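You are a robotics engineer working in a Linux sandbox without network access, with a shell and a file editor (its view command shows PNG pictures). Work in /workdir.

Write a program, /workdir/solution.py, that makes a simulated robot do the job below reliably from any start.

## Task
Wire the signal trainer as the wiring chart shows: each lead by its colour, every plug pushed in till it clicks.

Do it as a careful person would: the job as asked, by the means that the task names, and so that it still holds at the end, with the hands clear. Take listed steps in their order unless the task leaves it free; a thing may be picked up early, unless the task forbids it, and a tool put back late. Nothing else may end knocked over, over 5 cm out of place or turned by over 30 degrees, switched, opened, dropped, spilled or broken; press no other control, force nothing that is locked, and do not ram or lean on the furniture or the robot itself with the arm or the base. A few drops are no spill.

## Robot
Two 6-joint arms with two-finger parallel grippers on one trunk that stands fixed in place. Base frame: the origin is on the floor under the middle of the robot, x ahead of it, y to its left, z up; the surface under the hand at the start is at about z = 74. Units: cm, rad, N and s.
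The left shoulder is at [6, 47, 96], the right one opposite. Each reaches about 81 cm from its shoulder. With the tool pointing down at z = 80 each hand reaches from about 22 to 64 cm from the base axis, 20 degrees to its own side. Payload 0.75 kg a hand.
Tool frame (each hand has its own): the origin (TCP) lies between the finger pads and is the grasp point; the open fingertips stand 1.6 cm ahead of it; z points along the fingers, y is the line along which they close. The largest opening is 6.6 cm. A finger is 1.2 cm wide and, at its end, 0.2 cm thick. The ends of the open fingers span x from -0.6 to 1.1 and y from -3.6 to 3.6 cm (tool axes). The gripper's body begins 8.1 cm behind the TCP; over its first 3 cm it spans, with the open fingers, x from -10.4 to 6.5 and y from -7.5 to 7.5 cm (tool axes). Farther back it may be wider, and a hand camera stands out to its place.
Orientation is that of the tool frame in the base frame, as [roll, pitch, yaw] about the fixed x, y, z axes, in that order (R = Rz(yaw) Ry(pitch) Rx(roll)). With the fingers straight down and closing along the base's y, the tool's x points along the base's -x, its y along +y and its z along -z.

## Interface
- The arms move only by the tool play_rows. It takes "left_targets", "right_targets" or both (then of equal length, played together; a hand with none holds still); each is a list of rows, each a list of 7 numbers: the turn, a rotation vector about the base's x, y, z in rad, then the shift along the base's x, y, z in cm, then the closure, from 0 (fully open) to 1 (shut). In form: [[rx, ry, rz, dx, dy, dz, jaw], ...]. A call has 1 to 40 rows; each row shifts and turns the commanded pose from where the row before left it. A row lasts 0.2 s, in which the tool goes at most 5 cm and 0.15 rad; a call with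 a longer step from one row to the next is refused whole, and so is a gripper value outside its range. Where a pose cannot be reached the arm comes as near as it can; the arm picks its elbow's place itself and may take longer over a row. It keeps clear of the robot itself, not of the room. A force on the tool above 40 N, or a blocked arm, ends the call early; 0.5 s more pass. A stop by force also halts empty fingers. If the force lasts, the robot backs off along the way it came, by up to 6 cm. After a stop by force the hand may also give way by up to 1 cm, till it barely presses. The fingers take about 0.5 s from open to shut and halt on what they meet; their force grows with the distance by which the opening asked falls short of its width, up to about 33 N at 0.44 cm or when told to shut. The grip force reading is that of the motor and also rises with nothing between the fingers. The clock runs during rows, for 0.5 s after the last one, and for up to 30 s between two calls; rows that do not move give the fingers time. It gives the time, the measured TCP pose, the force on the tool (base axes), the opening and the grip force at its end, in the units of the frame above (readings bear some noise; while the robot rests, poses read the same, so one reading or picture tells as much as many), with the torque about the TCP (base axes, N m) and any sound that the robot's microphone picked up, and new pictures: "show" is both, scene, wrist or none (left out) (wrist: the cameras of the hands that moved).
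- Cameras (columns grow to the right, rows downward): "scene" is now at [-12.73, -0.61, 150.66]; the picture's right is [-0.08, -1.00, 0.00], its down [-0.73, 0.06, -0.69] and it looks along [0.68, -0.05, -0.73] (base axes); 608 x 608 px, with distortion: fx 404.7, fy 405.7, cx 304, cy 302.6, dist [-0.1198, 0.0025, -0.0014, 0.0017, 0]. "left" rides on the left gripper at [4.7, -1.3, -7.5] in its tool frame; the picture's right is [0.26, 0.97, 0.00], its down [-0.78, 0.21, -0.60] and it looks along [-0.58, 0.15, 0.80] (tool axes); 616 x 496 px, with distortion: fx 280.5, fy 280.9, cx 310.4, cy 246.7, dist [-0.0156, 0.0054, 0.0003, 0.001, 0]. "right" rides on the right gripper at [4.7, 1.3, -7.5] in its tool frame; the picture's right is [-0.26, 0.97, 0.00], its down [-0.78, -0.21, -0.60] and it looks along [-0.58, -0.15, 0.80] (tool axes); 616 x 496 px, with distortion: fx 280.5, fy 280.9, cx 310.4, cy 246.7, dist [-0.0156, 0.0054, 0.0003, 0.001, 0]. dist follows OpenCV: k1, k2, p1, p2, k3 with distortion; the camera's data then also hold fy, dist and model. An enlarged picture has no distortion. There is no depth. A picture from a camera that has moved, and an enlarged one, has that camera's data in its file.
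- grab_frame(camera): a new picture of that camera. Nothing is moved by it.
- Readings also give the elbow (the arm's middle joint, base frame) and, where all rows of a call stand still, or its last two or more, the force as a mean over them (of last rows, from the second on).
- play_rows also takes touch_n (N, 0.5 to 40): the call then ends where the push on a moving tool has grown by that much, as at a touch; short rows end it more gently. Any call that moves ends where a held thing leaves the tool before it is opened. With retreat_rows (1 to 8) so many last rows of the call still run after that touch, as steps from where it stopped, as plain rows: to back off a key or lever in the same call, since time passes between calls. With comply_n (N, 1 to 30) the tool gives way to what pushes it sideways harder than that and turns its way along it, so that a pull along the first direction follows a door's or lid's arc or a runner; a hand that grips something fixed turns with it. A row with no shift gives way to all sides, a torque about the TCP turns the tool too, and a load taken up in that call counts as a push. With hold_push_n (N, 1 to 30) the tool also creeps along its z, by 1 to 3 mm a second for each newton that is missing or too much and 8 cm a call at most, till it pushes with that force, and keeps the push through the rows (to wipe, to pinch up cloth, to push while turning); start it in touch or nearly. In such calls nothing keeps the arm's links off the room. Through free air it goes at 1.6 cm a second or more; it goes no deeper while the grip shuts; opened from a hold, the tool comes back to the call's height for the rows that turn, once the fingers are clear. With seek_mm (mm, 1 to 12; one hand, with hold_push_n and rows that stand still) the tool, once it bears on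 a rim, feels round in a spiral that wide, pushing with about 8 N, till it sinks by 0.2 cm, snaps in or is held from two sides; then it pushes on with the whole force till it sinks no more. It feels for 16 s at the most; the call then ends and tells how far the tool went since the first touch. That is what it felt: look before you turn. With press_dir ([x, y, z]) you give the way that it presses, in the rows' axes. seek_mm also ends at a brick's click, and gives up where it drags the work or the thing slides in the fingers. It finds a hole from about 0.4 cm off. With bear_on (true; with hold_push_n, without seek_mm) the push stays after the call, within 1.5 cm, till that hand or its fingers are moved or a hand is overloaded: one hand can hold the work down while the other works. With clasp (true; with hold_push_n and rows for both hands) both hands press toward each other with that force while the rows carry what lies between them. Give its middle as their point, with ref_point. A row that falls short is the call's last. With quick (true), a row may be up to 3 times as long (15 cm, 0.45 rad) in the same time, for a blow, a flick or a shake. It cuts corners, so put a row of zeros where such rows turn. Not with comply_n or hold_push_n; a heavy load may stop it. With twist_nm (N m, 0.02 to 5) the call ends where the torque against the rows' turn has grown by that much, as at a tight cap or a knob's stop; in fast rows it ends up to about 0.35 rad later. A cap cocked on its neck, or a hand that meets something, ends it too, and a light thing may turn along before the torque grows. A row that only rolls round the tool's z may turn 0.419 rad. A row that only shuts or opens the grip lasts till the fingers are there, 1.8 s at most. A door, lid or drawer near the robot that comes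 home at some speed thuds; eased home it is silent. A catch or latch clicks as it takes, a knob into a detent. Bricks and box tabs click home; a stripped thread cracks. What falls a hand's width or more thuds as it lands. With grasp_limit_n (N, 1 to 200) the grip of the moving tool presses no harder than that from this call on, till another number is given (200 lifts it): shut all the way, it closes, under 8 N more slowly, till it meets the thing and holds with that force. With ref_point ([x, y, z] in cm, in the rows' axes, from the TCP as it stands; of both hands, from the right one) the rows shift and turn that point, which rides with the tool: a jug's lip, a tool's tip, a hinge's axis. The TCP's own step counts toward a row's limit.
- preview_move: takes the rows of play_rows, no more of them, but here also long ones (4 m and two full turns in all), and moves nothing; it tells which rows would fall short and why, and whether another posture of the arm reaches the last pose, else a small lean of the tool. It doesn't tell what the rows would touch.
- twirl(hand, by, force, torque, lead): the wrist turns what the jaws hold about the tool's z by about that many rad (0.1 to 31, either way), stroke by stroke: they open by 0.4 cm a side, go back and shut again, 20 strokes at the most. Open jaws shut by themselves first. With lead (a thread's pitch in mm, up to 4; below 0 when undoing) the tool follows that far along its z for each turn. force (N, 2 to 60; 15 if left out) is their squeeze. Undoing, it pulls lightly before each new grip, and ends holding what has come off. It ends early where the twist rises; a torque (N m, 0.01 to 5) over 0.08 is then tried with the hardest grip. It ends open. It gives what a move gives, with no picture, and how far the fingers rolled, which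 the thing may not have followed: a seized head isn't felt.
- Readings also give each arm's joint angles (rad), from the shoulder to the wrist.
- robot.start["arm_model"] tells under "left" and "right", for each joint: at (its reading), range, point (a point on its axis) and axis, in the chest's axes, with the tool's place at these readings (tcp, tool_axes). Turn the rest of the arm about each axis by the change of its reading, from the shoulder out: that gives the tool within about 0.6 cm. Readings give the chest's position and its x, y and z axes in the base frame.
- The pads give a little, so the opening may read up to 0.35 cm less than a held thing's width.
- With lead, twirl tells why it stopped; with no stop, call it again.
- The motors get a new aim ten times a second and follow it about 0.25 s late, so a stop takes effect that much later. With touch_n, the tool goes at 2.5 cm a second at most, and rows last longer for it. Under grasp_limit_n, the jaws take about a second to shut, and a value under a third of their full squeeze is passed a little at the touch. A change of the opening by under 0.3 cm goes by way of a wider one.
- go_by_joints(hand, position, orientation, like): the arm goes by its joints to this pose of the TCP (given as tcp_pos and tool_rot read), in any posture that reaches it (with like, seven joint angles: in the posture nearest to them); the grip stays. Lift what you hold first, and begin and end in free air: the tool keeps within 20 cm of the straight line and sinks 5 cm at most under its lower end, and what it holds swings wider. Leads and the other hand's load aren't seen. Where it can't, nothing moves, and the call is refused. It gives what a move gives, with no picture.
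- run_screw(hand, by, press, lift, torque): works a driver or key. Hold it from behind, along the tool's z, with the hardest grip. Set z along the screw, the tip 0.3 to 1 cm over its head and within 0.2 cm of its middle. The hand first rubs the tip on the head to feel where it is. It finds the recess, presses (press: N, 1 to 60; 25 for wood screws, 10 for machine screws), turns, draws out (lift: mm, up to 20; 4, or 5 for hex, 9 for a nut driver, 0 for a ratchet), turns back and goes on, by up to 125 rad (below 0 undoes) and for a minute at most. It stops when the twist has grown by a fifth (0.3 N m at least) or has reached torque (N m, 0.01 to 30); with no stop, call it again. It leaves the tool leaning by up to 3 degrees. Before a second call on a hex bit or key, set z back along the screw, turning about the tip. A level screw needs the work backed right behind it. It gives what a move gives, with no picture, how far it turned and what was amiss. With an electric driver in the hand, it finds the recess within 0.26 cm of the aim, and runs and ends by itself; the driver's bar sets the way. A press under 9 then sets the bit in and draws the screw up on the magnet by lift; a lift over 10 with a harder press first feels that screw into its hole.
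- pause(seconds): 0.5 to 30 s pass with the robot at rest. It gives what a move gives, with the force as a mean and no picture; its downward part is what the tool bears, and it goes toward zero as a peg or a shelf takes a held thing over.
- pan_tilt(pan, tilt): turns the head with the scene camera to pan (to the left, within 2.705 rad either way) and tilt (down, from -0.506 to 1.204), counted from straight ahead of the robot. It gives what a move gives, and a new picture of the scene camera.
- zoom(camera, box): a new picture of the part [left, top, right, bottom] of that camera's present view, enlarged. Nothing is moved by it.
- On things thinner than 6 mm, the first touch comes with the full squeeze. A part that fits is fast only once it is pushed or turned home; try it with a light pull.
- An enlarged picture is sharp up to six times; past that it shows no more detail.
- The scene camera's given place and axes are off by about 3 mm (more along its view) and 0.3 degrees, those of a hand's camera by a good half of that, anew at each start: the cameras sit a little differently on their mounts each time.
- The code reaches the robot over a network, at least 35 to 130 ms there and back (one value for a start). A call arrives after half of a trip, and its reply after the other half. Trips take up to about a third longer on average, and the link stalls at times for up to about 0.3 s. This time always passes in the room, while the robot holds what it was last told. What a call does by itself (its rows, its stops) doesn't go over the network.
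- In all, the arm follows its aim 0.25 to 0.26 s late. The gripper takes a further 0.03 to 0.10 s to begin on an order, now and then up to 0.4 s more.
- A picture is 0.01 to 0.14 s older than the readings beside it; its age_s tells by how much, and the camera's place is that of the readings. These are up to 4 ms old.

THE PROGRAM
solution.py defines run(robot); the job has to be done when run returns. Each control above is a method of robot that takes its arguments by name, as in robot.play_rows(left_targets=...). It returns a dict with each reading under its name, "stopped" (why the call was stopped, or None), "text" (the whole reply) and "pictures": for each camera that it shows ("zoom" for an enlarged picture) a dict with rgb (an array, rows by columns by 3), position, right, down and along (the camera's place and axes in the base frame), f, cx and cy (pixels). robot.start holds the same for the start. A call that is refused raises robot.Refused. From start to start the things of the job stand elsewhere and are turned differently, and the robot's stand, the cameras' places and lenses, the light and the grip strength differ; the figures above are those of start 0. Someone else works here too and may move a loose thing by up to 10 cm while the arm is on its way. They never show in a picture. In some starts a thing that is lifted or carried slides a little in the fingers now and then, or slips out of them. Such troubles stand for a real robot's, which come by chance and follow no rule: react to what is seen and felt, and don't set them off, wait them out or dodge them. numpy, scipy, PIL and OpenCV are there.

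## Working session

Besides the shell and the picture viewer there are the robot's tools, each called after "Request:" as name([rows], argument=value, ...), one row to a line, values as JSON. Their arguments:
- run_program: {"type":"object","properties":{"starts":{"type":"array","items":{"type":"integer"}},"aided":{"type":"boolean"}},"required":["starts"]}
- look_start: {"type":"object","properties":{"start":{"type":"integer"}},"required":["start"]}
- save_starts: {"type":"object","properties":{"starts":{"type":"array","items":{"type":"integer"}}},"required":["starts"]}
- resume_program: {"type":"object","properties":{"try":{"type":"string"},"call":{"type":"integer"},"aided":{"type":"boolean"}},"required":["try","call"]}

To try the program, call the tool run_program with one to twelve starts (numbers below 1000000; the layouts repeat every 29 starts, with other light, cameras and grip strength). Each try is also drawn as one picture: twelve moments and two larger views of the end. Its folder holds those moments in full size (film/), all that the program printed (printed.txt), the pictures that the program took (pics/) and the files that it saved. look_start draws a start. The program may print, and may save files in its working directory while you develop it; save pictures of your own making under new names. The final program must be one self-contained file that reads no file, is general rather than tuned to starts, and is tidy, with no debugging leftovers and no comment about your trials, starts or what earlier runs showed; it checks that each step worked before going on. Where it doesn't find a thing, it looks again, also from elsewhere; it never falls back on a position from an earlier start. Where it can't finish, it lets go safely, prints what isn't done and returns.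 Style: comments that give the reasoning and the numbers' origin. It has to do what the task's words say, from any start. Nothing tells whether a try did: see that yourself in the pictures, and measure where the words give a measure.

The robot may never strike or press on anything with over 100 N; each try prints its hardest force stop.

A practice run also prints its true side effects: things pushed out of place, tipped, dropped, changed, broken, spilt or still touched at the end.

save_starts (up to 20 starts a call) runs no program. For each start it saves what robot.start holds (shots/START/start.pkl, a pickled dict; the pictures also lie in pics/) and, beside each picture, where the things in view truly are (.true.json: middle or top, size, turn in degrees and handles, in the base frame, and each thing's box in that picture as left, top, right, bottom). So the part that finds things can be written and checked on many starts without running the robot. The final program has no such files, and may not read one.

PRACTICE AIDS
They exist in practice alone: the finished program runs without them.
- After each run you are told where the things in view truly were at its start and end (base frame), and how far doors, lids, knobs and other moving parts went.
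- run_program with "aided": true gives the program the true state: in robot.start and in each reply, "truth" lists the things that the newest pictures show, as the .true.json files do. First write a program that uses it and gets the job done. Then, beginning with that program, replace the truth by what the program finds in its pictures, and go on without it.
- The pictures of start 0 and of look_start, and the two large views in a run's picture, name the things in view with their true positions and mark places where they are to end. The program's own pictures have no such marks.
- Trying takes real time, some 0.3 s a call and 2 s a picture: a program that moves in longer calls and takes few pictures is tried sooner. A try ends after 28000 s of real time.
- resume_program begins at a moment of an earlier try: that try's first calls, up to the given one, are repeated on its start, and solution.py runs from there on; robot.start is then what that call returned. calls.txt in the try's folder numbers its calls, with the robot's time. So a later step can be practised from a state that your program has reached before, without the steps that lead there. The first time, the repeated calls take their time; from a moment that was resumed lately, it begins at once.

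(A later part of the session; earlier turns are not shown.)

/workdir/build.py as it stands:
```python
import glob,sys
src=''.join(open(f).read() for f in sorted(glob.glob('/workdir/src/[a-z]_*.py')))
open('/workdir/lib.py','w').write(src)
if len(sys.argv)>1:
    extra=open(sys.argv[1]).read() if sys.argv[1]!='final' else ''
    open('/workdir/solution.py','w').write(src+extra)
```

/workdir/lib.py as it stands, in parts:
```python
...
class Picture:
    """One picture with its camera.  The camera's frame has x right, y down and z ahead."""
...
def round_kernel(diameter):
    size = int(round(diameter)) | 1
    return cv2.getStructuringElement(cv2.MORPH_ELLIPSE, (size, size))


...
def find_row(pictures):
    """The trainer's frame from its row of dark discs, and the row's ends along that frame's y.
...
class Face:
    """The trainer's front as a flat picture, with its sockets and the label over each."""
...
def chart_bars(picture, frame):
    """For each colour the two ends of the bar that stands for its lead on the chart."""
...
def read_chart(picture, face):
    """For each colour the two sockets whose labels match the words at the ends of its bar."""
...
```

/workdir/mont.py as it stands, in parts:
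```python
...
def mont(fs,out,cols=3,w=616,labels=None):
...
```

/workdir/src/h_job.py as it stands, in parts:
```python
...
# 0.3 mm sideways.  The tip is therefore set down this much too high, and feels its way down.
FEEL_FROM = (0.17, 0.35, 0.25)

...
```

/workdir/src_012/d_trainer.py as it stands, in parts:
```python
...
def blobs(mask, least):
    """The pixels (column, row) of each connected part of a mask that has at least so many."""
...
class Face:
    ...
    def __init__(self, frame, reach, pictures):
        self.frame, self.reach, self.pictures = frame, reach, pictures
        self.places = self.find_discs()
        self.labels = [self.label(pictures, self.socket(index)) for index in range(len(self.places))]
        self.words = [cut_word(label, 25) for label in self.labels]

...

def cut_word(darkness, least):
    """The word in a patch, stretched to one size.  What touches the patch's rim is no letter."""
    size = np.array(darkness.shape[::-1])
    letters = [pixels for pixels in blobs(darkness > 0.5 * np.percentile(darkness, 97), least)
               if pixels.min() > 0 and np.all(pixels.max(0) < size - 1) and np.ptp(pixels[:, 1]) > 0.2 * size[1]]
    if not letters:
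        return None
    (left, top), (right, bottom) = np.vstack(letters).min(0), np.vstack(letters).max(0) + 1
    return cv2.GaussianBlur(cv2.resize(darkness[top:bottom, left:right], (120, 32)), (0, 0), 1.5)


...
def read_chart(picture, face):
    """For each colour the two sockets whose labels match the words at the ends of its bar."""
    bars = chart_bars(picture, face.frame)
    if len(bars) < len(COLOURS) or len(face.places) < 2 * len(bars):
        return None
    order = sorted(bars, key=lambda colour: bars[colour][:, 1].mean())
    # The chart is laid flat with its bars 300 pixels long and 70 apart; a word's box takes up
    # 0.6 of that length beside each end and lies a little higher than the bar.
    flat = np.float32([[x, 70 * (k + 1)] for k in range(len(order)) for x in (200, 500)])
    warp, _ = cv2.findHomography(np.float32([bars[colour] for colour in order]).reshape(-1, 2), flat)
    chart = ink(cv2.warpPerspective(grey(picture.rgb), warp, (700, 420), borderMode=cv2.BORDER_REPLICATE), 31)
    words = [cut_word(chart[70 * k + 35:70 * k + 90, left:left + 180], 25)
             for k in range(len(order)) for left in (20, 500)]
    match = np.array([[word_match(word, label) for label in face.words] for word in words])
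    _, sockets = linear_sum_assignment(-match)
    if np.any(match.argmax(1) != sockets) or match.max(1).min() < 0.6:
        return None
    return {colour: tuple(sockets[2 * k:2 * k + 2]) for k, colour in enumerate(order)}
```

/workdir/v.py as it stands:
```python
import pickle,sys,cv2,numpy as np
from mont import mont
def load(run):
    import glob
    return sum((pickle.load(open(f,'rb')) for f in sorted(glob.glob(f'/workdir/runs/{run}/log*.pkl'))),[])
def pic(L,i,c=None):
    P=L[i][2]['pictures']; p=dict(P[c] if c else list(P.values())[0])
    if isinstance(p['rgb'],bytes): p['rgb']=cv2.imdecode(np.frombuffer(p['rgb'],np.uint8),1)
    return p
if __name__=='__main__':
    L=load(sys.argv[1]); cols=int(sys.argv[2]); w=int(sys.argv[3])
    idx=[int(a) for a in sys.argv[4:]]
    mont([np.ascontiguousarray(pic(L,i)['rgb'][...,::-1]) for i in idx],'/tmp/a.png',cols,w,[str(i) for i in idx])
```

Request:
run_program(starts=[2,3,4,5,6,8], aided=true)

```text
start 2: the program ran to its end; ended at 16 s after 30 calls; force stops 0; side effects: none; picture: runs/014_start2/film.png
truly, at the start (base frame, cm): yellow lead middle [27.3, -5.5, 74.3]; yellow plug middle [22.8, 16.0, 74.6], turned -38.0 degrees; yellow plug middle [31.5, -27.1, 74.6], turned -41.0 degrees; black lead middle [32.2, 10.1, 74.3]; black plug middle [34.0, 32.1, 74.6], turned -60.0 degrees; black plug middle [30.1, -11.8, 74.6], turned -63.0 degrees; red lead middle [37.4, -5.4, 74.3]; red plug middle [35.1, 16.6, 74.6], turned -177.0 degrees; red plug middle [40.2, -27.2, 74.6], turned -4.0 degrees; green lead middle [44.4, -8.4, 74.3]; green plug middle [40.4, 13.2, 74.6], turned -53.0 degrees; green plug middle [48.1, -30.1, 74.6], turned -50.0 degrees; blue lead middle [47.5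, 6.7, 74.3]; blue plug middle [45.6, 28.6, 74.6], turned -58.0 degrees; blue plug middle [49.1, -15.3, 74.6], turned -62.0 degrees; solenoid coil middle [37.7, -39.8, 76.1], turned -93.0 degrees
truly, at the end (base frame, cm): yellow lead middle [27.3, -5.5, 74.3]; yellow plug middle [22.8, 16.0, 74.6], turned -38.0 degrees; yellow plug middle [31.5, -27.1, 74.6], turned -41.0 degrees; black lead middle [32.2, 10.1, 74.3]; black plug middle [34.0, 32.1, 74.6], turned -60.0 degrees; black plug middle [30.1, -11.8, 74.6], turned -63.0 degrees; red lead middle [37.4, -5.4, 74.3]; red plug middle [35.1, 16.6, 74.6], turned -177.0 degrees; red plug middle [40.2, -27.2, 74.6], turned -4.0 degrees; green lead middle [44.4, -8.4, 74.3]; green plug middle [40.4, 13.2, 74.6], turned -53.0 degrees; green plug middle [48.1, -30.1, 74.6], turned -50.0 degrees; blue lead middle [47.5, 6.7, 74.3]; blue plug middle [45.6, 28.6, 74.6], turned -58.0 degrees; blue plug middle [49.1, -15.3, 74.6], turned -62.0 degrees; solenoid coil middle [37.7, -39.8, 76.1], turned -93.0 degrees
truly, parts that move: flat card box right lid wing turns from 90 (shut) to 0 (open) degrees: 0 at the start, 0 to 0 on the way, 0 at the end
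Giving up: the sockets or the chart cannot be read.

start 3: the program ran to its end; ended at 121 s after 93 calls; force stops 0; side effects: none; picture: runs/014_start3/film.png
truly, at the start (base frame, cm): yellow lead middle [24.2, 9.9, 74.3]; yellow plug middle [22.7, 31.9, 74.6], turned -46.0 degrees; yellow plug middle [25.3, -12.0, 74.6], turned -49.0 degrees; black lead middle [27.7, -3.6, 74.3]; black plug middle [27.3, 18.4, 74.6], turned -63.0 degrees; black plug middle [27.8, -25.6, 74.6], turned -59.0 degrees; red lead middle [36.4, -0.3, 74.3]; red plug middle [34.8, 21.7, 74.6], turned -89.0 degrees; red plug middle [37.6, -22.2, 74.6], turned -48.0 degrees; green lead middle [52.3, 12.7, 74.3]; green plug middle [53.6, 34.7, 74.6], turned -67.0 degrees; green plug middle [50.6, -9.2, 74.6], turned -64.0 degrees; blue lead middle [47.8, 1.0, 74.3]; blue plug middle [50.5, 22.8, 74.6], turned -70.0 degrees; blue plug middle [44.8, -20.8, 74.6], turned -74.0 degrees; solenoid coil middle [37.7, -39.8, 76.1], turned -93.0 degrees
truly, at the end (base frame, cm): yellow lead middle [24.2, 9.9, 74.3]; yellow plug middle [22.7, 31.9, 74.6], turned -46.0 degrees; yellow plug middle [25.3, -12.0, 74.6], turned -49.0 degrees; black lead middle [27.7, -3.6, 74.3]; black plug middle [27.3, 18.4, 74.6], turned -63.0 degrees; black plug middle [27.8, -25.6, 74.6], turned -59.0 degrees; red lead middle [36.4, -0.3, 74.3]; red plug middle [34.8, 21.7, 74.6], turned -90.0 degrees; red plug middle [37.6, -22.2, 74.6], turned -43.0 degrees; green lead middle [52.3, 12.7, 74.3]; green plug middle [53.6, 34.7, 74.6], turned -67.0 degrees; green plug middle [50.6, -9.2, 74.6], turned -64.0 degrees; blue lead middle [41.8, 10.4, 75.9]; blue plug middle [52.5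, 21.9, 77.6], turned 92.0 degrees; blue plug middle [52.5, 0.2, 77.6], turned -89.0 degrees; solenoid coil middle [37.7, -39.8, 76.1], turned -93.0 degrees
truly, parts that move: flat card box right lid wing turns from 90 (shut) to 0 (open) degrees: 0 at the start, 0 to 0 on the way, 0 at the end; flat card box lid flap turns from 90 (shut) to 0 (open) degrees: 0 at the start, 0 to 0 on the way, 0 at the end

start 4: the program ran to its end; ended at 113 s after 69 calls; force stops 0; side effects: none; picture: runs/014_start4/film.png
truly, at the start (base frame, cm): yellow lead middle [24.3, 6.7, 74.3]; yellow plug middle [22.4, 28.6, 74.6], turned -45.0 degrees; yellow plug middle [25.9, -15.2, 74.6], turned -48.0 degrees; black lead middle [29.8, -2.5, 74.3]; black plug middle [31.6, 19.4, 74.6], turned -68.0 degrees; black plug middle [27.8, -24.4, 74.6], turned -65.0 degrees; red lead middle [46.9, -3.2, 74.3]; red plug middle [44.9, 18.6, 74.6], turned 160.0 degrees; red plug middle [48.2, -25.1, 74.6], turned -52.0 degrees; green lead middle [47.2, 11.9, 74.4]; green plug middle [52.8, 33.1, 74.6], turned -170.0 degrees; green plug middle [42.2, -9.3, 74.6], turned -8.0 degrees; blue lead middle [47.4, 17.3, 74.5]; blue plug middle [49.2, 39.0, 74.6], turned -168.0 degrees; blue plug middle [48.8, -4.7, 74.6], turned -39.0 degrees; solenoid coil middle [37.7, -34.8, 76.1], turned -93.0 degrees
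truly, at the end (base frame, cm): yellow lead middle [24.3, 6.7, 74.3]; yellow plug middle [22.4, 28.6, 74.6], turned -45.0 degrees; yellow plug middle [25.9, -15.2, 74.6], turned -48.0 degrees; black lead middle [35.0, -13.2, 75.1]; black plug middle [36.6, -2.0, 74.6], turned -72.0 degrees; black plug middle [52.5, -14.9, 77.6], turned 87.0 degrees; red lead middle [46.9, -3.2, 74.3]; red plug middle [44.9, 18.6, 74.6], turned 160.0 degrees; red plug middle [48.2, -25.1, 74.6], turned -52.0 degrees; green lead middle [47.2, 11.9, 74.4]; green plug middle [52.8, 33.1, 74.6], turned -170.0 degrees; green plug middle [42.2, -9.3, 74.6], turned -8.0 degrees; blue lead middle [47.4, 17.3, 74.5]; blue plug middle [49.2, 39.0, 74.6], turned -168.0 degrees; blue plug middle [48.8, -4.7, 74.6], turned -39.0 degrees; silencer middle [32.0, -50.5, 77.4], turned 90.0 degrees
truly, parts that move: flat card box lid flap turns from 90 (shut) to 0 (open) degrees: 0 at the start, 0 to 0 on the way, 0 at the end

start 5: the program ran to its end; ended at 116 s after 83 calls; force stops 0; side effects: none; picture: runs/014_start5/film.png
truly, at the start (base frame, cm): yellow lead middle [28.8, -8.1, 74.3]; yellow plug middle [26.6, 13.8, 74.6], turned -41.0 degrees; yellow plug middle [31.6, -29.9, 74.6], turned -48.0 degrees; black lead middle [32.7, 10.3, 74.3]; black plug middle [34.8, 32.2, 74.6], turned -77.0 degrees; black plug middle [30.8, -11.6, 74.6], turned -64.0 degrees; red lead middle [36.7, 2.7, 74.3]; red plug middle [37.2, 24.7, 74.6], turned -95.0 degrees; red plug middle [35.9, -19.3, 74.6], turned -53.0 degrees; green lead middle [46.2, 12.5, 74.3]; green plug middle [50.4, 33.7, 74.6], turned -93.0 degrees; green plug middle [41.3, -8.5, 74.6],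 turned -91.0 degrees; blue lead middle [44.8, 8.3, 74.4]; blue plug middle [43.1, 30.2, 74.6], turned 2.0 degrees; blue plug middle [47.4, -13.5, 74.6], turned -150.0 degrees; flat card box lid flap middle [40.5, 42.2, 74.1], turned to 0.0 degrees (shut 90.0, open 0.0)
truly, at the end (base frame, cm): yellow lead middle [36.5, 3.5, 75.2]; yellow plug middle [52.5, 15.7, 77.6], turned 90.0 degrees; yellow plug middle [29.0, -16.3, 74.6], turned -80.0 degrees; black lead middle [32.8, 10.3, 74.3]; black plug middle [34.8, 32.2, 74.6], turned -81.0 degrees; black plug middle [30.8, -11.6, 74.6], turned 44.0 degrees; red lead middle [36.7, 2.7, 74.3]; red plug middle [37.2, 24.7, 74.6], turned 107.0 degrees; red plug middle [35.9, -19.3, 74.6], turned -43.0 degrees; green lead middle [46.2, 12.5, 74.3]; green plug middle [50.4, 33.7, 74.6], turned -93.0 degrees; green plug middle [41.3, -8.5, 74.6], turned -95.0 degrees; blue lead middle [39.8, 10.6, 75.2]; blue plug middle [42.5, 30.3, 74.6], turned -24.0 degrees; blue plug middle [52.5, 0.2, 77.6], turned -89.0 degrees; solenoid coil middle [37.7, -39.8, 76.1], turned -93.0 degrees
truly, parts that move: flat card box lid flap turns from 90 (shut) to 0 (open) degrees: 0 at the start, 0 to 0 on the way, 0 at the end; flat card box right lid wing turns from 90 (shut) to 0 (open) degrees: 0 at the start, 0 to 0 on the way, 0 at the end

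start 6: the program ran to its end; ended at 108 s after 72 calls; force stops 0; side effects: none; picture: runs/014_start6/film.png
truly, at the start (base frame, cm): yellow lead middle [29.4, -9.0, 74.3]; yellow plug middle [23.8, 11.9, 74.6], turned 4.0 degrees; yellow plug middle [31.7, -30.7, 74.6], turned -59.0 degrees; black lead middle [27.6, 2.6, 74.4]; black plug middle [28.0, 24.5, 74.6], turned -50.0 degrees; black plug middle [27.8, -19.2, 74.6], turned -167.0 degrees; red lead middle [38.6, 11.5, 74.3]; red plug middle [38.1, 33.5, 74.6], turned -92.0 degrees; red plug middle [38.8, -10.5, 74.6], turned -50.0 degrees; green lead middle [46.0, 9.2, 74.3]; green plug middle [49.4, 30.9, 74.6], turned -73.0 degrees; green plug middle [41.3, -12.4, 74.6], turned -59.0 degrees; blue lead middle [45.0, -5.5, 74.3]; blue plug middle [49.4, 16.1, 74.6], turned -113.0 degrees; blue plug middle [41.0, -27.2, 74.6], turned -74.0 degrees; solenoid coil middle [37.7, -39.8, 76.1], turned -93.0 degrees
truly, at the end (base frame, cm): yellow lead middle [29.4, -9.0, 74.3]; yellow plug middle [23.8, 11.9, 74.6], turned -42.0 degrees; yellow plug middle [31.7, -30.7, 74.6], turned -40.0 degrees; black lead middle [34.4, -18.3, 75.3]; black plug middle [35.9, -11.5, 74.7], turned 166.0 degrees; black plug middle [52.5, -19.9, 77.6], turned 86.0 degrees; red lead middle [38.6, 11.5, 74.3]; red plug middle [38.1, 33.5, 74.6], turned -92.0 degrees; red plug middle [38.8, -10.5, 74.6], turned -2.0 degrees; green lead middle [46.0, 9.2, 74.3]; green plug middle [49.4, 30.9, 74.6], turned -73.0 degrees; green plug middle [41.3, -12.4, 74.6], turned -59.0 degrees; blue lead middle [45.0, -5.5, 74.3]; blue plug middle [49.4, 16.1, 74.6], turned -113.0 degrees; blue plug middle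 [41.0, -27.2, 74.6], turned -74.0 degrees; solenoid coil middle [37.7, -39.8, 76.1], turned -93.0 degrees
truly, parts that move: flat card box right lid wing turns from 90 (shut) to 0 (open) degrees: 0 at the start, 0 to 0 on the way, 0 at the end

start 8: the program ran to its end; ended at 123 s after 82 calls; force stops 0; side effects: none; picture: runs/014_start8/film.png
truly, at the start (base frame, cm): yellow lead middle [29.4, 0.9, 74.4]; yellow plug middle [27.7, 22.8, 74.7], turned -84.0 degrees; yellow plug middle [30.4, -21.0, 74.6], turned 28.0 degrees; black lead middle [28.5, 15.9, 74.3]; black plug middle [26.2, 37.8, 74.6], turned -4.0 degrees; black plug middle [30.6, -5.9, 74.7], turned -83.0 degrees; red lead middle [37.8, 10.2, 74.3]; red plug middle [38.0, 32.2, 74.6], turned -94.0 degrees; red plug middle [37.3, -11.8, 74.6], turned -52.0 degrees; green lead middle [42.6, 5.0, 74.3]; green plug middle [42.0, 27.0, 74.6], turned -62.0 degrees; green plug middle [42.8, -17.0, 74.6], turned -59.0 degrees; blue lead middle [50.4, 2.9, 74.3]; blue plug middle [50.5, 24.9, 74.6], turned -63.0 degrees; blue plug middle [50.0, -19.1, 74.6], turned -67.0 degrees; solenoid coil middle [37.7, -34.8, 76.1], turned -93.0 degrees
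truly, at the end (base frame, cm): yellow lead middle [29.4, 0.9, 74.4]; yellow plug middle [27.7, 22.8, 74.7], turned -84.0 degrees; yellow plug middle [30.4, -21.0, 74.6], turned 28.0 degrees; black lead middle [28.5, 15.9, 74.3]; black plug middle [26.2, 37.8, 74.6], turned -4.0 degrees; black plug middle [30.6, -5.9, 74.7], turned -83.0 degrees; red lead middle [37.8, 10.2, 74.3]; red plug middle [38.0, 32.2, 74.6], turned -90.0 degrees; red plug middle [37.3, -11.8, 74.6], turned -48.0 degrees; green lead middle [42.6, 5.0, 74.3]; green plug middle [42.0, 27.0, 74.6], turned -55.0 degrees; green plug middle [42.8, -17.0, 74.6], turned -55.0 degrees; blue lead middle [41.8, 15.4, 75.7]; blue plug middle [52.5, 26.9, 77.6], turned 92.0 degrees; blue plug middle [52.5, 5.2, 77.6], turned -90.0 degrees; silencer middle [32.0, -50.5, 77.4], turned 90.0 degrees
truly, parts that move: flat card box lid flap turns from 90 (shut) to 0 (open) degrees: 0 at the start, 0 to 0 on the way, 0 at the end
```

```bash
cd /workdir; for s in 3 4 5 6 8; do echo == $s; cut -c1-130 runs/014_start$s/trace.txt | grep -E "PLAN|ask|missed|SETBACK|found|disc"; done; cat runs/014_start2/calls.txt | cut -c1-150 | head -14
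```

```text
== 3
[18] PLAN Direct blue [50.   22.   74.65] 80.0 left [1.   0.49 0.35 0.  ] cost 1.15 -1.85 1 -0.17
[35]   found [-0.01 -0.2   0.24  0.01  0.14 -0.03] tip [-2.84  1.09  0.6 ]
[37]   disc [-0.03  0.07  0.04] 1.0 tip [-0.87 -0.51  0.91] [27.  -0.5 -0.5]
[39]   disc [-0.01 -0.02  0.  ] 1.0 tip [-0.68 -0.14  0.7 ] [27.  -0.4  0. ]
[41]   disc [-0.01  0.01 -0.01] 1.0 tip [-0.44 -0.11  0.16] [27.4 -0.1  0.1]
[43]   ask [-0.05  0.    0.17  0.5 ] [ 0.05 -0.03  0.18] [-7.8  6.3  1.3] 
[44]   ask [-0.05  0.    0.17  4.  ] [0.24 0.04 0.21] [-6.5  1.4  0.9] 
[45]   ask [0.6  0.04 0.21 3.  ] [0.66 0.05 0.2 ] [-12.4   7.4   2.1] 
[46]   ask [0.9  0.04 0.21 3.  ] [0.79 0.05 0.19] [-14.9   6.2   5.2] 
[47]   ask [1.2  0.04 0.21 8.  ] [1.15 0.03 0.16] [-19.4   6.2   3.5] 
[48]   ask [ 1.25  0.04  0.21 12.  ] [1.37 0.01 0.15] [-25.2   6.3   4.2]  snap
[49]   ask [1.37 0.04 0.21 0.  ] [1.34 0.06 0.1 ] [-5.9  3.4  5. ]  snap
[54] PLAN Direct blue [ 43.5  -14.12  74.65] -70.0 right [ 1.    0.49 -0.17  0.  ] cost 1.29 -2.71 5 -0.35
[73]   found [ 0.07 -0.1   0.15 -0.02  0.15 -0.15] tip [-2.61  0.56  1.06]
[75]   disc [-0.05  0.08  0.07] 0.98 tip [-1.12 -0.38  0.79] [21.8  0.  -0.5]
[77]   disc [ 0.02 -0.01  0.03] 0.98 tip [-0.74  0.07  0.26] [22.1 -0.2 -0.4]
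[79]   disc [-0.02  0.05  0.01] 0.88 tip [-0.34 -0.17  0.24] [21.8  0.1  0. ]
[81]   ask [-0.05  0.    0.17  0.5 ] [ 0.01 -0.07  0.15] [-10.  -11.5   3.6] 
[82]   ask [-0.05  0.    0.17  4.  ] [ 0.11 -0.    0.16] [-12.3  -7.    3.3] 
[83]   ask [-0.05  0.    0.09  4.  ] [0.13 0.03 0.14] [-9.  -4.3  3. ] 
[84]   ask [-0.05  0.    0.01  4.  ] [0.15 0.03 0.14] [-7.9 -3.9  2.7] 
[85]   ask [-0.05  0.   -0.07  4.  ] [0.15 0.06 0.11] [-11.5  -6.4   2.1] 
[86]   ask [-0.05  0.   -0.15  4.  ] [0.22 0.09 0.1 ] [-11.5  -7.3   3.2] 
[87]   ask [0.6  0.09 0.1  3.  ] [0.68 0.14 0.12] [-14.9 -13.    3.3] 
[88]   ask [0.9  0.09 0.1  3.  ] [0.86 0.15 0.15] [-20.4 -17.2   5.7] 
[89]   ask [1.2  0.09 0.1  8.  ] [1.36 0.21 0.12] [-20.8  -9.4   5.1]  snap
[90]   ask [1.36 0.09 0.1  0.  ] [1.32 0.17 0.15] [-14.4 -14.9   3.3]  snap
== 4
[11] PLAN Direct black [ 28.12 -24.88  74.65] -90.0 right [1.   0.49 0.   0.  ] cost 0.04 0.04 9 0.09
[29]   found [ 0.09 -0.12  0.17 -0.01  0.08 -0.19] tip [-2.42  0.46  1.53]
[31]   disc [0.02 0.06 0.06] 1.0 tip [-1.29 -0.36  0.5 ] [-4.4 -0.1 -0.3]
[33]   disc [-0.05  0.01  0.01] 1.0 tip [-0.62  0.11  0.43] [-4.6  0.1 -0.1]
[35]   disc [ 0.03 -0.02  0.  ] 1.0 tip [-0.54  0.05  0.14] [-4.6  0.2 -0.1]
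[37]   ask [-0.05  0.    0.17  0.5 ] [ 0.03 -0.11  0.17] [-7.7 -6.1  1.9] 
[38]   ask [-0.05  0.    0.17  4.  ] [ 0.17 -0.01  0.15] [-10.2  -4.2   1. ] 
[39]   ask [ 0.6  -0.01  0.15  3.  ] [0.71 0.05 0.15] [-12.9  -7.7   3.6] 
[40]   ask [ 0.9  -0.01  0.15  3.  ] [0.81 0.09 0.17] [-17.1 -10.4   4.3] 
[41]   ask [ 1.2  -0.01  0.15  8.  ] [1.34 0.08 0.16] [-19.6  -7.1   3.2]  snap
[42]   ask [ 1.34 -0.01  0.15  0.  ] [1.35 0.09 0.14] [-11.2  -6.9   6.5]  snap
[47] PLAN Relay black [31.88 17.   74.65] 90.0 left [1.   0.26 0.   0.  ] cost 2.38 0.88 [37.31 -4.17 74.65] -5.5 0.31
== 5
[11] PLAN Direct yellow [26.62 13.88 74.65] 90.0 left [ 1.    0.49 -0.17  0.  ] cost 0.32 -0.37 2 -0.09
[28]   found [-0.08 -0.1   0.06  0.01  0.22 -0.1 ] tip [-2.79  0.12  0.88]
[30]   disc [-0.02  0.07  0.02] 1.0 tip [-0.79 -0.17  1.06] [ 4.1 -0.6 -0. ]
[32]   disc [-0.01 -0.   -0.  ] 1.0 tip [-0.74 -0.07  0.43] [ 4.1  0.1 -0.1]
[34]   disc [-0.01  0.02  0.03] 1.0 tip [-0.47  0.05  0.14] [4.2 0.1 0.1]
[36]   ask [-0.05  0.    0.17  0.5 ] [0.02 0.05 0.15] [-7.7  6.3  0.9] 
[37]   ask [-0.05  0.    0.17  4.  ] [0.06 0.05 0.13] [-9.5  2.1  2.3] 
[38]   ask [-0.05  0.    0.09  4.  ] [0.06 0.05 0.13] [-8.2  3.2  2.1] 
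[39]   ask [-0.05  0.    0.01  4.  ] [0.16 0.08 0.08] [-10.6   6.5   2.4] 
[40]   ask [-0.05  0.   -0.07  4.  ] [0.22 0.07 0.05] [-9.8  5.1  2.5] 
[41]   ask [0.6  0.07 0.05 3.  ] [0.62 0.11 0.05] [-12.1   8.7   2.1] 
[42]   ask [0.9  0.07 0.05 3.  ] [0.74 0.09 0.02] [-17.4  10.8   3.3] 
[43]   ask [1.2  0.07 0.05 8.  ] [1.26 0.13 0.04] [-16.7   6.3   2.2]  snap
[44]   ask [1.26 0.07 0.05 0.  ] [1.29 0.13 0.03] [-6.9  6.8  5.6]  snap
[49] PLAN Direct blue [ 47.12 -13.12  74.65] -80.0 right [ 1.    0.49 -0.17  0.  ] cost 2.31 -0.36 5 -0.35
[67]   found [ 0.01 -0.05  0.31  0.01  0.17 -0.13] tip [-2.39 -0.02  1.1 ]
[69]   disc [-0.08  0.07  0.01] 0.97 tip [-1.04 -0.25  0.73] [20.5 -0.5 -0.4]
[71]   disc [ 0.01 -0.01  0.  ] 0.96 tip [-0.85  0.01  0.34] [20.   0.  -0.3]
[73]   disc [-0.05  0.07  0.02] 0.86 tip [-0.34 -0.04  0.25] [20.   0.  -0.2]
[75]   ask [-0.05  0.    0.17  0.5 ] [ 0.03 -0.02  0.16] [-12.2 -12.7   3.3] 
[76]   ask [-0.05  0.    0.17  4.  ] [ 0.19 -0.09  0.09] [-10.8  -4.9   1.5] 
[77]   ask [ 0.6  -0.09  0.09  3.  ] [ 0.73 -0.07  0.05] [-16.1 -12.8   3.2] 
[78]   ask [ 0.9  -0.09  0.09  3.  ] [ 0.83 -0.05  0.05] [-19.3 -16.    6.1] 
[79]   ask [ 1.2  -0.09  0.09  8.  ] [ 1.3  -0.    0.06] [-20.3 -11.8   3.2]  snap
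[80]   ask [ 1.3  -0.09  0.09  0.  ] [ 1.33 -0.02  0.05] [-7.6 -7.4  4.5]  snap
== 6
[11] PLAN Direct black [ 28.12 -19.    74.65] -90.0 right [1.   0.49 0.   0.  ] cost 0.12 0.12 9 0.09
[29]   found [ 0.13 -0.09  0.2  -0.    0.15 -0.14] tip [-2.92 -0.12  1.26]
[31]   disc [-0.05 -0.05  0.06] 0.93 tip [-0.73  0.25  1.11] [-4.1 -0.6 -0. ]
[33]   disc [0.01 0.   0.01] 1.0 tip [-0.71  0.08  0.46] [-4.6 -0.3 -0.1]
[35]   disc [ 0.02 -0.01  0.03] 1.0 tip [-0.46 -0.15  0.03] [-4.8  0.2  0.1]
[37]   ask [-0.05  0.    0.17  0.5 ] [-0.02 -0.18  0.21] [-7.6 -5.6  2.5] 
[38]   ask [-0.05  0.    0.17  4.  ] [ 0.11 -0.05  0.19] [-11.5  -6.3   1.6] 
[39]   ask [-0.05  0.    0.09  4.  ] [ 0.17 -0.06  0.13] [-9.4 -4.7  2.7] 
[40]   ask [ 0.6  -0.06  0.13  3.  ] [ 0.69 -0.06  0.08] [-11.8  -6.5   1.7] 
[41]   ask [ 0.9  -0.06  0.13  3.  ] [ 0.82 -0.06  0.09] [-15.9  -8.8   4.6] 
[42]   ask [ 1.2  -0.06  0.13  8.  ] [ 1.15 -0.08  0.09] [-18.   -6.3   3.4] 
[43]   ask [ 1.25 -0.06  0.13 12.  ] [ 1.41 -0.09  0.08] [-28.1  -8.7   4.1]  snap
[44]   ask [ 1.41 -0.06  0.13  0.  ] [ 1.38 -0.06  0.1 ] [-6.3 -2.4  5.8]  snap
[49] PLAN Relay black [29.62 12.12 74.65] 100.0 right [0.   0.49 0.17 0.  ] cost 2.54 1.04 [ 35.39 -13.46  74.65] -34.5 0.0
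== 8
[11] PLAN Direct blue [51.25 24.5  74.65] 90.0 left [1.   0.49 0.35 0.  ] cost 1.37 -1.63 1 -0.17
[28]   found [ 0.07 -0.59  0.41  0.   -0.12 -0.21] tip [-3.12  1.25  0.24]
[30]   disc [-0.03  0.22  0.03] 1.0 tip [-0.65 -0.61  0.99] [29.4 -0.7 -0.4]
[32]   disc [-0.04 -0.03  0.01] 1.0 tip [-0.59 -0.12  0.45] [29.7 -0.3 -0.1]
[34]   disc [-0.   -0.04 -0.01] 1.0 tip [-0.56  0.14  0.14] [30.   0.3 -0. ]
[36]   ask [-0.05  0.    0.17  0.5 ] [0.09 0.08 0.2 ] [-10.2   6.6   0.6] 
[37]   ask [-0.05  0.    0.17  4.  ] [0.36 0.11 0.26] [-5.5  1.4  1.6] 
[38]   ask [0.6  0.11 0.26 3.  ] [0.67 0.13 0.27] [-12.7   5.5   1.8] 
[39]   ask [0.9  0.11 0.26 3.  ] [0.79 0.12 0.24] [-16.9   6.9   5.7] 
[40]   ask [1.2  0.11 0.26 8.  ] [1.17 0.13 0.22] [-19.4   5.8   2.9] 
[41]   ask [ 1.25  0.11  0.26 12.  ] [1.34 0.09 0.21] [-24.2   4.7   3.8]  snap
[42]   ask [1.34 0.11 0.26 0.  ] [1.32 0.13 0.18] [-14.2   8.4   4.4]  snap
[47] PLAN Direct blue [48.62 -9.25 74.65] -70.0 right [ 1.    0.49 -0.35  0.  ] cost 3.96 -3.04 5 -0.52
[65]   found [ 0.01 -0.52  0.08  0.01 -0.01 -0.41] tip [-2.51  0.67  0.66]
[67]   disc [0.03 0.13 0.16] 0.99 tip [-1.19 -0.36  0.49] [13.2  0.2 -0.1]
[69]   disc [-0.03  0.04  0.01] 0.95 tip [-0.6  -0.15  0.52] [13.2 -0.1 -0.4]
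[71]   disc [ 0.02 -0.02  0.  ] 1.0 tip [-0.6  -0.06 -0.04] [12.9 -0.1  0.2]
[73]   ask [-0.05  0.    0.17  0.5 ] [-0.03  0.17  0.26] [2.4 5.1 1.3] 
[74]   ask [-0.05  0.    0.17  4.  ] [ 0.33 -0.1   0.24] [-5.6 -3.1  2.3] 
[75]   ask [ 0.6  -0.1   0.24  3.  ] [ 0.63 -0.1   0.25] [-14.4 -12.7   3.3] 
[76]   ask [ 0.9  -0.1   0.24  3.  ] [ 0.78 -0.06  0.26] [-14.2 -12.2   4.3] 
[77]   ask [ 1.2  -0.1   0.24  8.  ] [ 1.05 -0.01  0.28] [-22.  -13.5   4.8] 
[78]   ask [ 1.25 -0.1   0.24 12.  ] [ 1.34 -0.01  0.33] [-16.4  -0.7   2.5]  snap
[79]   ask [ 1.34 -0.1   0.24  0.  ] [1.36 0.01 0.31] [-10.4 -10.6   3.9]  snap
1 2.2 s play_rows
2 4.8 s play_rows
3 6.0 s pan_tilt
4 6.2 s zoom
5 6.3 s zoom
6 6.5 s zoom
7 6.7 s zoom
8 6.8 s zoom
9 7.2 s zoom
10 8.8 s pan_tilt
11 8.9 s zoom
12 9.1 s zoom
13 9.3 s zoom
14 9.4 s zoom
```

```bash
cd /workdir; cat > t25.py <<'EOF'
from t9 import *
import lib,sys
def check(run,verbose=True):
    L=load(run); out=[]
    heads=[i for i,(n,k,r) in enumerate(L) if n=='pan_tilt']
    for h in heads:
        Z=[]
        for i in range(h+1,len(L)):
            if L[i][0]!='zoom' or len(Z)==6: break
            Z.append(i)
        view=Picture(pic(L,h)); P=[Picture(pic(L,i)) for i in Z]
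        row=find_row(P[:2])
        if row is None: print(run,h,'no row'); continue
        face=Face(row[0],row[1]+8,P[2:5])
        bars=chart_bars(view,row[0])
        w=None
        if len(P)==6:
            wm=lib.word_match; M=[]
            def spy(a,b): v=wm(a,b); M.append(v); return v
            lib.word_match=spy; w=read_chart(P[5],face); lib.word_match=wm
            if M:
                M=np.array(M).reshape(10,-1); S=np.sort(M,1); info=(S[:,-1].round(2),(S[:,-1]-S[:,-2]).round(2))
            else: info=list(chart_bars(P[5],row[0]))
        print(run,h,Z,row[0].p.round(1),round(row[1],1),len(face.places),[x is None for x in face.words].count(True),len(bars),w is not None,info if len(P)==6 else '')
if __name__=='__main__':
    for run in sys.argv[1:]: check(run)
EOF
python3 t25.py 014_start2 013_start2 014_start3 013_start3 014_start4 014_start5 014_start6 014_start8 013_start0 013_start1 013_start7 013_start16
```

```text
014_start2 3 [4, 5, 6, 7, 8, 9] [53.1  0.8 77.6] 27.0 11 0 3 False (array([0.98, 0.98, 0.96, 0.98, 0.28, 0.99, 0.15, 0.98, 0.17, 0.98]), array([0.67, 0.09, 0.66, 0.09, 0.13, 0.18, 0.03, 0.73, 0.03, 0.69]))
014_start2 10 [11, 12, 13, 14, 15, 16] [53.   0.9 77.6] 27.0 11 0 4 False (array([0.96, 0.99, 0.96, 0.99, 0.99, 0.33, 0.98, 0.31, 0.15, 0.98]), array([0.62, 0.09, 0.65, 0.09, 0.75, 0.02, 0.1 , 0.03, 0.01, 0.68]))
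014_start2 17 [18, 19, 20, 21, 22, 23] [53.1  0.7 77.6] 27.1 11 0 3 False (array([0.98, 0.99, 0.96, 0.37, 0.98, 0.99, 0.98, 0.99, 0.98, 0.98]), array([0.68, 0.09, 0.67, 0.11, 0.76, 0.18, 0.09, 0.74, 0.05, 0.7 ]))
014_start2 24 [25, 26, 27, 28, 29, 30] [53.1  1.  77.6] 27.1 11 0 3 False (array([0.97, 0.99, 0.95, 0.99, 0.98, 0.99, 0.99, 0.98, 0.97, 0.16]), array([0.64, 0.08, 0.65, 0.09, 0.74, 0.18, 0.1 , 0.71, 0.05, 0.  ]))
013_start2 3 [4, 5, 6, 7, 8, 9] [53.1  0.8 77.6] 27.0 11 0 3 False (array([0.98, 0.97, 0.16, 0.27, 0.18, 0.31, 0.15, 0.98, 0.18, 0.97]), array([0.63, 0.08, 0.  , 0.03, 0.06, 0.02, 0.06, 0.73, 0.04, 0.65]))
013_start2 10 [11, 12, 13, 14, 15, 16] [53.   0.9 77.6] 27.0 11 0 4 False (array([0.99, 0.99, 0.97, 0.99, 0.98, 0.32, 0.98, 0.99, 0.98, 0.98]), array([0.67, 0.09, 0.67, 0.1 , 0.7 , 0.03, 0.09, 0.75, 0.05, 0.67]))
013_start2 17 [18, 19, 20, 21, 22, 23] [53.1  0.7 77.6] 27.0 11 0 4 True (array([0.98, 0.98, 0.97, 0.99, 0.98, 0.98, 0.98, 0.98, 0.98, 0.97]), array([0.66, 0.09, 0.66, 0.09, 0.74, 0.16, 0.1 , 0.77, 0.05, 0.68]))
014_start3 3 [4, 5, 6, 7, 8, 9] [53.4  0.5 77.6] 27.1 11 0 3 False (array([0.98, 0.99, 0.97, 0.3 , 0.96, 0.33, 0.15, 0.98, 0.98, 0.96]), array([0.66, 0.08, 0.66, 0.07, 0.69, 0.03, 0.  , 0.74, 0.04, 0.67]))
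014_start3 10 [11, 12, 13, 14, 15, 16] [53.4  0.5 77.6] 27.1 11 0 3 True (array([0.98, 0.99, 0.94, 0.98, 0.98, 0.99, 0.98, 0.98, 0.94, 0.96]), array([0.64, 0.09, 0.63, 0.08, 0.7 , 0.18, 0.08, 0.73, 0.02, 0.69]))
013_start3 3 [4, 5, 6, 7, 8, 9] [53.4  0.5 77.6] 27.1 11 0 3 False (array([0.98, 0.99, 0.96, 0.28, 0.97, 0.32, 0.98, 0.32, 0.99, 0.95]), array([0.67, 0.09, 0.66, 0.05, 0.69, 0.03, 0.09, 0.01, 0.05, 0.66]))
013_start3 10 [11, 12, 13, 14, 15, 16] [53.4  0.5 77.6] 27.1 11 0 3 True (array([0.99, 0.99, 0.96, 0.98, 0.98, 0.99, 0.98, 0.98, 0.98, 0.97]), array([0.64, 0.1 , 0.66, 0.08, 0.71, 0.18, 0.1 , 0.78, 0.05, 0.68]))
014_start4 3 [4, 5, 6, 7, 8, 9] [54.3  5.4 77.6] 27.1 11 0 4 True (array([0.98, 0.99, 0.97, 0.98, 0.99, 0.99, 0.97, 0.98, 0.98, 0.95]), array([0.69, 0.09, 0.65, 0.09, 0.71, 0.17, 0.07, 0.77, 0.05, 0.66]))
014_start5 3 [4, 5, 6, 7, 8, 9] [53.8  1.2 77.6] 27.0 11 0 3 True (array([0.99, 0.99, 0.98, 0.99, 0.98, 0.99, 0.98, 0.99, 0.98, 0.95]), array([0.69, 0.09, 0.65, 0.09, 0.77, 0.17, 0.09, 0.76, 0.06, 0.62]))
014_start6 3 [4, 5, 6, 7, 8, 9] [54.4  1.1 77.6] 27.1 11 0 3 True (array([0.98, 0.98, 0.98, 0.99, 0.99, 0.99, 0.98, 0.99, 0.98, 0.98]), array([0.66, 0.08, 0.65, 0.09, 0.74, 0.17, 0.08, 0.79, 0.05, 0.67]))
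014_start8 3 [4, 5, 6, 7, 8, 9] [54.9  5.7 77.6] 27.3 11 0 4 True (array([0.99, 0.98, 0.97, 0.99, 0.99, 0.99, 0.99, 0.99, 0.98, 0.98]), array([0.71, 0.08, 0.65, 0.1 , 0.76, 0.17, 0.1 , 0.78, 0.05, 0.67]))
013_start0 3 [4, 5, 6, 7, 8, 9] [53.7 -4.1 77.6] 27.1 11 0 3 True (array([0.98, 0.99, 0.98, 0.99, 0.98, 0.98, 0.99, 0.98, 0.98, 0.99]), array([0.7 , 0.09, 0.66, 0.09, 0.78, 0.16, 0.08, 0.72, 0.04, 0.7 ]))
013_start1 3 [4, 5, 6, 7, 8, 9] [54.4  1.2 77.6] 27.2 11 0 4 True (array([0.99, 0.99, 0.97, 0.99, 0.99, 0.98, 0.99, 0.98, 0.97, 0.97]), array([0.7 , 0.09, 0.65, 0.1 , 0.68, 0.17, 0.09, 0.79, 0.04, 0.66]))
013_start7 3 [4, 5, 6, 7, 8, 9] [53.7  0.4 77.6] 27.1 11 0 5 True (array([0.98, 0.98, 0.98, 0.99, 0.98, 0.98, 0.99, 0.98, 0.99, 0.98]), array([0.69, 0.07, 0.66, 0.09, 0.7 , 0.16, 0.09, 0.76, 0.05, 0.69]))
013_start16 3 [4, 5, 6, 7, 8, 9] [53.7 -9.6 77.6] 27.1 11 0 4 True (array([0.97, 0.98, 0.97, 0.99, 0.98, 0.99, 0.98, 0.98, 0.98, 0.97]), array([0.64, 0.09, 0.65, 0.09, 0.78, 0.17, 0.07, 0.76, 0.07, 0.71]))
```

```bash
cd /workdir; cat > t26.py <<'EOF'
from t9 import *
import lib
L=load('014_start2'); P=[Picture(pic(L,i)) for i in range(4,10)]
row=find_row(P[:2]); face=Face(row[0],row[1]+8,P[2:5])
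ims=[]; cw=lib.cut_word
def spy(d,l):
    ims.append(cv2.cvtColor(np.uint8(255-255*d),cv2.COLOR_GRAY2BGR)); ims.append(cv2.cvtColor(np.uint8(255*(d<0.5*np.percentile(d,97))),cv2.COLOR_GRAY2BGR)); return cw(d,l)
lib.cut_word=spy; read_chart(P[5],face)
mont(ims,'/tmp/b.png',4,220)
a=cv2.imread('/tmp/b.png'); c=P[5].rgb[...,::-1]; c=cv2.resize(c,None,fx=a.shape[0]/c.shape[0],fy=a.shape[0]/c.shape[0]); cv2.imwrite('/tmp/a.png',np.hstack([a,c[:a.shape[0]]]))
EOF
python3 t26.py
```

```text
(no output)
```

View /tmp/a.png

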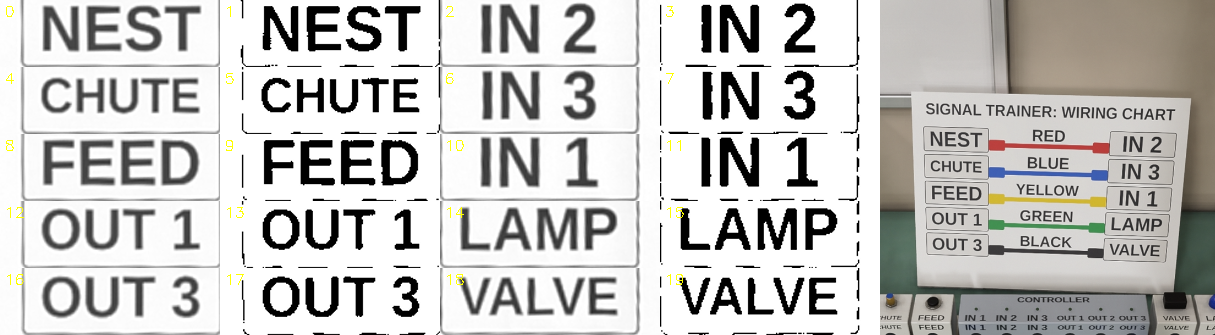

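```bash
cd /workdir; python3 - <<'EOF'
p='src/d_trainer.py'; s=open(p).read()
s=s.replace('''def cut_word(darkness, least):
    """The word in a patch, stretched to one size.  What touches the patch's rim is no letter."""
    size = np.array(darkness.shape[::-1])
    letters = [pixels for pixels in blobs(darkness > 0.5 * np.percentile(darkness, 97), least)
               if pixels.min() > 0 and np.all(pixels.max(0) < size - 1) and np.ptp(pixels[:, 1]) > 0.2 * size[1]]
''','''def cut_word(darkness, hairline):
    """The word in a patch, stretched to one size.  Hairlines, and what touches the rim, are no letters."""
    size = np.array(darkness.shape[::-1])
    strokes = cv2.morphologyEx(darkness, cv2.MORPH_OPEN, round_kernel(hairline))
    letters = [pixels for pixels in blobs(strokes > 0.55 * np.percentile(strokes, 97), 25)
               if pixels.min() > 0 and np.all(pixels.max(0) < size - 1) and np.ptp(pixels[:, 1]) > 0.2 * size[1]
               and len(pixels) > 1.2 * hairline * np.ptp(pixels[:, 1])]
''')
s=s.replace("cut_word(label, 25)","cut_word(label, 1)")
s=s.replace("chart[70 * k + 35:70 * k + 90, left:left + 180], 25)","chart[70 * k + 29:70 * k + 91, left:left + 180], 3)")
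open(p,'w').write(s)
p='src/h_job.py'; s=open(p).read()
s=s.replace("FEEL_FROM = (0.17, 0.35, 0.25)","FEEL_FROM = (0.22, 0.4, 0.3)")
open(p,'w').write(s)
EOF
python3 build.py; python3 t25.py 014_start2 013_start2 014_start3 013_start3 014_start4 014_start5 014_start6 014_start8 013_start0 013_start1 013_start7 013_start16 012_start0 012_start2 012_start3 012_start16 | cut -c1-200
```

```text
014_start2 3 [4, 5, 6, 7, 8, 9] [53.1  0.8 77.6] 27.0 11 0 3 True (array([0.98, 0.98, 0.97, 0.98, 0.98, 0.99, 0.98, 0.98, 0.98, 0.98]), array([0.65, 0.09, 0.67, 0.08, 0.7 , 0.18, 0.1 , 0.73, 0.05, 0.6
014_start2 10 [11, 12, 13, 14, 15, 16] [53.   0.9 77.6] 27.0 11 0 4 True (array([0.98, 0.99, 0.96, 0.99, 0.99, 0.99, 0.98, 0.98, 0.98, 0.98]), array([0.64, 0.09, 0.65, 0.09, 0.71, 0.17, 0.11, 0.75, 0.
014_start2 17 [18, 19, 20, 21, 22, 23] [53.1  0.7 77.6] 27.1 11 0 3 True (array([0.98, 0.99, 0.96, 0.99, 0.98, 0.99, 0.98, 0.99, 0.98, 0.98]), array([0.69, 0.09, 0.67, 0.1 , 0.76, 0.17, 0.09, 0.74, 0.
014_start2 24 [25, 26, 27, 28, 29, 30] [53.1  1.  77.6] 27.1 11 0 3 True (array([0.98, 0.99, 0.97, 0.99, 0.98, 0.99, 0.98, 0.98, 0.98, 0.98]), array([0.66, 0.08, 0.68, 0.09, 0.73, 0.18, 0.1 , 0.71, 0.
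013_start2 3 [4, 5, 6, 7, 8, 9] [53.1  0.8 77.6] 27.0 11 0 3 True (array([0.99, 0.97, 0.97, 0.99, 0.98, 0.99, 0.98, 0.98, 0.98, 0.97]), array([0.64, 0.08, 0.68, 0.1 , 0.75, 0.18, 0.1 , 0.75, 0.05, 0.6
013_start2 10 [11, 12, 13, 14, 15, 16] [53.   0.9 77.6] 27.0 11 0 4 True (array([0.99, 0.99, 0.97, 0.99, 0.98, 0.99, 0.98, 0.99, 0.98, 0.98]), array([0.67, 0.09, 0.67, 0.1 , 0.7 , 0.18, 0.09, 0.75, 0.
013_start2 17 [18, 19, 20, 21, 22, 23] [53.1  0.7 77.6] 27.0 11 0 4 True (array([0.98, 0.98, 0.97, 0.99, 0.97, 0.99, 0.98, 0.98, 0.98, 0.97]), array([0.65, 0.09, 0.67, 0.09, 0.72, 0.17, 0.1 , 0.74, 0.
014_start3 3 [4, 5, 6, 7, 8, 9] [53.4  0.5 77.6] 27.1 11 0 3 True (array([0.99, 0.99, 0.96, 0.99, 0.98, 0.99, 0.97, 0.98, 0.98, 0.96]), array([0.67, 0.08, 0.64, 0.09, 0.73, 0.19, 0.09, 0.74, 0.05, 0.6
014_start3 10 [11, 12, 13, 14, 15, 16] [53.4  0.5 77.6] 27.1 11 0 3 True (array([0.98, 0.99, 0.96, 0.99, 0.98, 0.99, 0.98, 0.98, 0.97, 0.97]), array([0.64, 0.08, 0.64, 0.09, 0.7 , 0.18, 0.09, 0.74, 0.
013_start3 3 [4, 5, 6, 7, 8, 9] [53.4  0.5 77.6] 27.1 11 0 3 True (array([0.97, 0.99, 0.96, 0.98, 0.97, 0.99, 0.98, 0.98, 0.99, 0.95]), array([0.67, 0.1 , 0.66, 0.09, 0.67, 0.16, 0.09, 0.74, 0.05, 0.6
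013_start3 10 [11, 12, 13, 14, 15, 16] [53.4  0.5 77.6] 27.1 11 0 3 True (array([0.99, 0.99, 0.97, 0.98, 0.98, 0.99, 0.98, 0.98, 0.98, 0.97]), array([0.65, 0.1 , 0.67, 0.07, 0.7 , 0.18, 0.09, 0.76, 0.
014_start4 3 [4, 5, 6, 7, 8, 9] [54.3  5.4 77.6] 27.1 11 0 4 True (array([0.99, 0.99, 0.97, 0.98, 0.99, 0.99, 0.96, 0.99, 0.98, 0.98]), array([0.7 , 0.09, 0.65, 0.09, 0.71, 0.17, 0.07, 0.76, 0.06, 0.6
014_start5 3 [4, 5, 6, 7, 8, 9] [53.8  1.2 77.6] 27.0 11 0 3 True (array([0.99, 0.98, 0.97, 0.99, 0.98, 0.99, 0.98, 0.99, 0.98, 0.96]), array([0.69, 0.09, 0.65, 0.1 , 0.77, 0.18, 0.09, 0.76, 0.06, 0.6
014_start6 3 [4, 5, 6, 7, 8, 9] [54.4  1.1 77.6] 27.1 11 0 3 True (array([0.98, 0.98, 0.98, 0.99, 0.98, 0.99, 0.98, 0.99, 0.98, 0.94]), array([0.66, 0.08, 0.65, 0.09, 0.73, 0.18, 0.08, 0.77, 0.05, 0.6
014_start8 3 [4, 5, 6, 7, 8, 9] [54.9  5.7 77.6] 27.3 11 0 4 True (array([0.99, 0.98, 0.96, 0.99, 0.99, 0.99, 0.98, 0.99, 0.98, 0.98]), array([0.72, 0.08, 0.65, 0.1 , 0.69, 0.17, 0.09, 0.78, 0.05, 0.6
013_start0 3 [4, 5, 6, 7, 8, 9] [53.7 -4.1 77.6] 27.1 11 0 3 True (array([0.97, 0.99, 0.98, 0.99, 0.98, 0.99, 0.99, 0.98, 0.98, 0.99]), array([0.68, 0.09, 0.66, 0.09, 0.75, 0.17, 0.08, 0.72, 0.04, 0.7
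013_start1 3 [4, 5, 6, 7, 8, 9] [54.4  1.2 77.6] 27.2 11 0 4 True (array([0.99, 0.99, 0.97, 0.99, 0.99, 0.98, 0.99, 0.98, 0.97, 0.97]), array([0.7 , 0.09, 0.65, 0.1 , 0.68, 0.17, 0.09, 0.79, 0.04, 0.6
013_start7 3 [4, 5, 6, 7, 8, 9] [53.7  0.4 77.6] 27.1 11 0 5 True (array([0.98, 0.98, 0.98, 0.99, 0.98, 0.98, 0.99, 0.98, 0.99, 0.98]), array([0.69, 0.07, 0.66, 0.09, 0.7 , 0.16, 0.09, 0.76, 0.05, 0.6
013_start16 3 [4, 5, 6, 7, 8, 9] [53.7 -9.6 77.6] 27.1 11 0 4 True (array([0.98, 0.98, 0.97, 0.99, 0.98, 0.99, 0.98, 0.99, 0.98, 0.97]), array([0.65, 0.08, 0.65, 0.09, 0.73, 0.18, 0.07, 0.78, 0.06, 0.
012_start0 3 [4, 5, 6, 7, 8, 9] [53.7 -4.1 77.6] 27.1 11 0 3 True (array([0.98, 0.99, 0.98, 0.99, 0.97, 0.99, 0.99, 0.98, 0.99, 0.97]), array([0.67, 0.09, 0.67, 0.1 , 0.7 , 0.18, 0.1 , 0.77, 0.07, 0.6
012_start2 3 [4, 5, 6, 7, 8, 9] [53.1  0.8 77.6] 27.0 11 0 3 True (array([0.97, 0.98, 0.97, 0.98, 0.97, 0.99, 0.98, 0.99, 0.98, 0.98]), array([0.64, 0.07, 0.67, 0.08, 0.69, 0.18, 0.1 , 0.75, 0.05, 0.6
012_start2 10 [11, 12, 13, 14, 15, 16] [53.   0.9 77.6] 27.0 11 0 4 True (array([0.97, 0.99, 0.97, 0.99, 0.98, 0.99, 0.98, 0.98, 0.98, 0.97]), array([0.67, 0.09, 0.67, 0.09, 0.72, 0.18, 0.08, 0.75, 0.
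012_start2 17 [18, 19, 20, 21, 22, 23] [53.1  0.7 77.6] 27.0 11 0 4 True (array([0.98, 0.99, 0.98, 0.98, 0.97, 0.99, 0.99, 0.98, 0.98, 0.97]), array([0.64, 0.09, 0.68, 0.08, 0.76, 0.17, 0.1 , 0.75, 0.
012_start3 3 [4, 5, 6, 7, 8, 9] [53.4  0.5 77.6] 27.1 11 0 3 True (array([0.98, 0.98, 0.97, 0.99, 0.97, 0.97, 0.98, 0.98, 0.97, 0.97]), array([0.69, 0.08, 0.65, 0.09, 0.71, 0.16, 0.09, 0.74, 0.04, 0.6
012_start3 10 [11, 12, 13, 14, 15, 16] [53.4  0.5 77.6] 27.1 11 0 3 True (array([0.98, 0.99, 0.96, 0.99, 0.97, 0.99, 0.97, 0.97, 0.98, 0.97]), array([0.66, 0.09, 0.66, 0.08, 0.69, 0.17, 0.08, 0.71, 0.
012_start3 17 [18, 19, 20, 21, 22, 23] [53.4  0.4 77.6] 27.1 11 0 2 True (array([0.97, 0.99, 0.97, 0.99, 0.98, 0.99, 0.98, 0.99, 0.98, 0.98]), array([0.66, 0.09, 0.66, 0.09, 0.7 , 0.18, 0.1 , 0.75, 0.
012_start16 3 [4, 5, 6, 7, 8, 9] [53.7 -9.6 77.6] 27.1 11 0 3 True (array([0.95, 0.99, 0.96, 0.98, 0.98, 0.99, 0.98, 0.99, 0.98, 0.97]), array([0.63, 0.08, 0.64, 0.08, 0.77, 0.17, 0.09, 0.8 , 0.06, 0.
```

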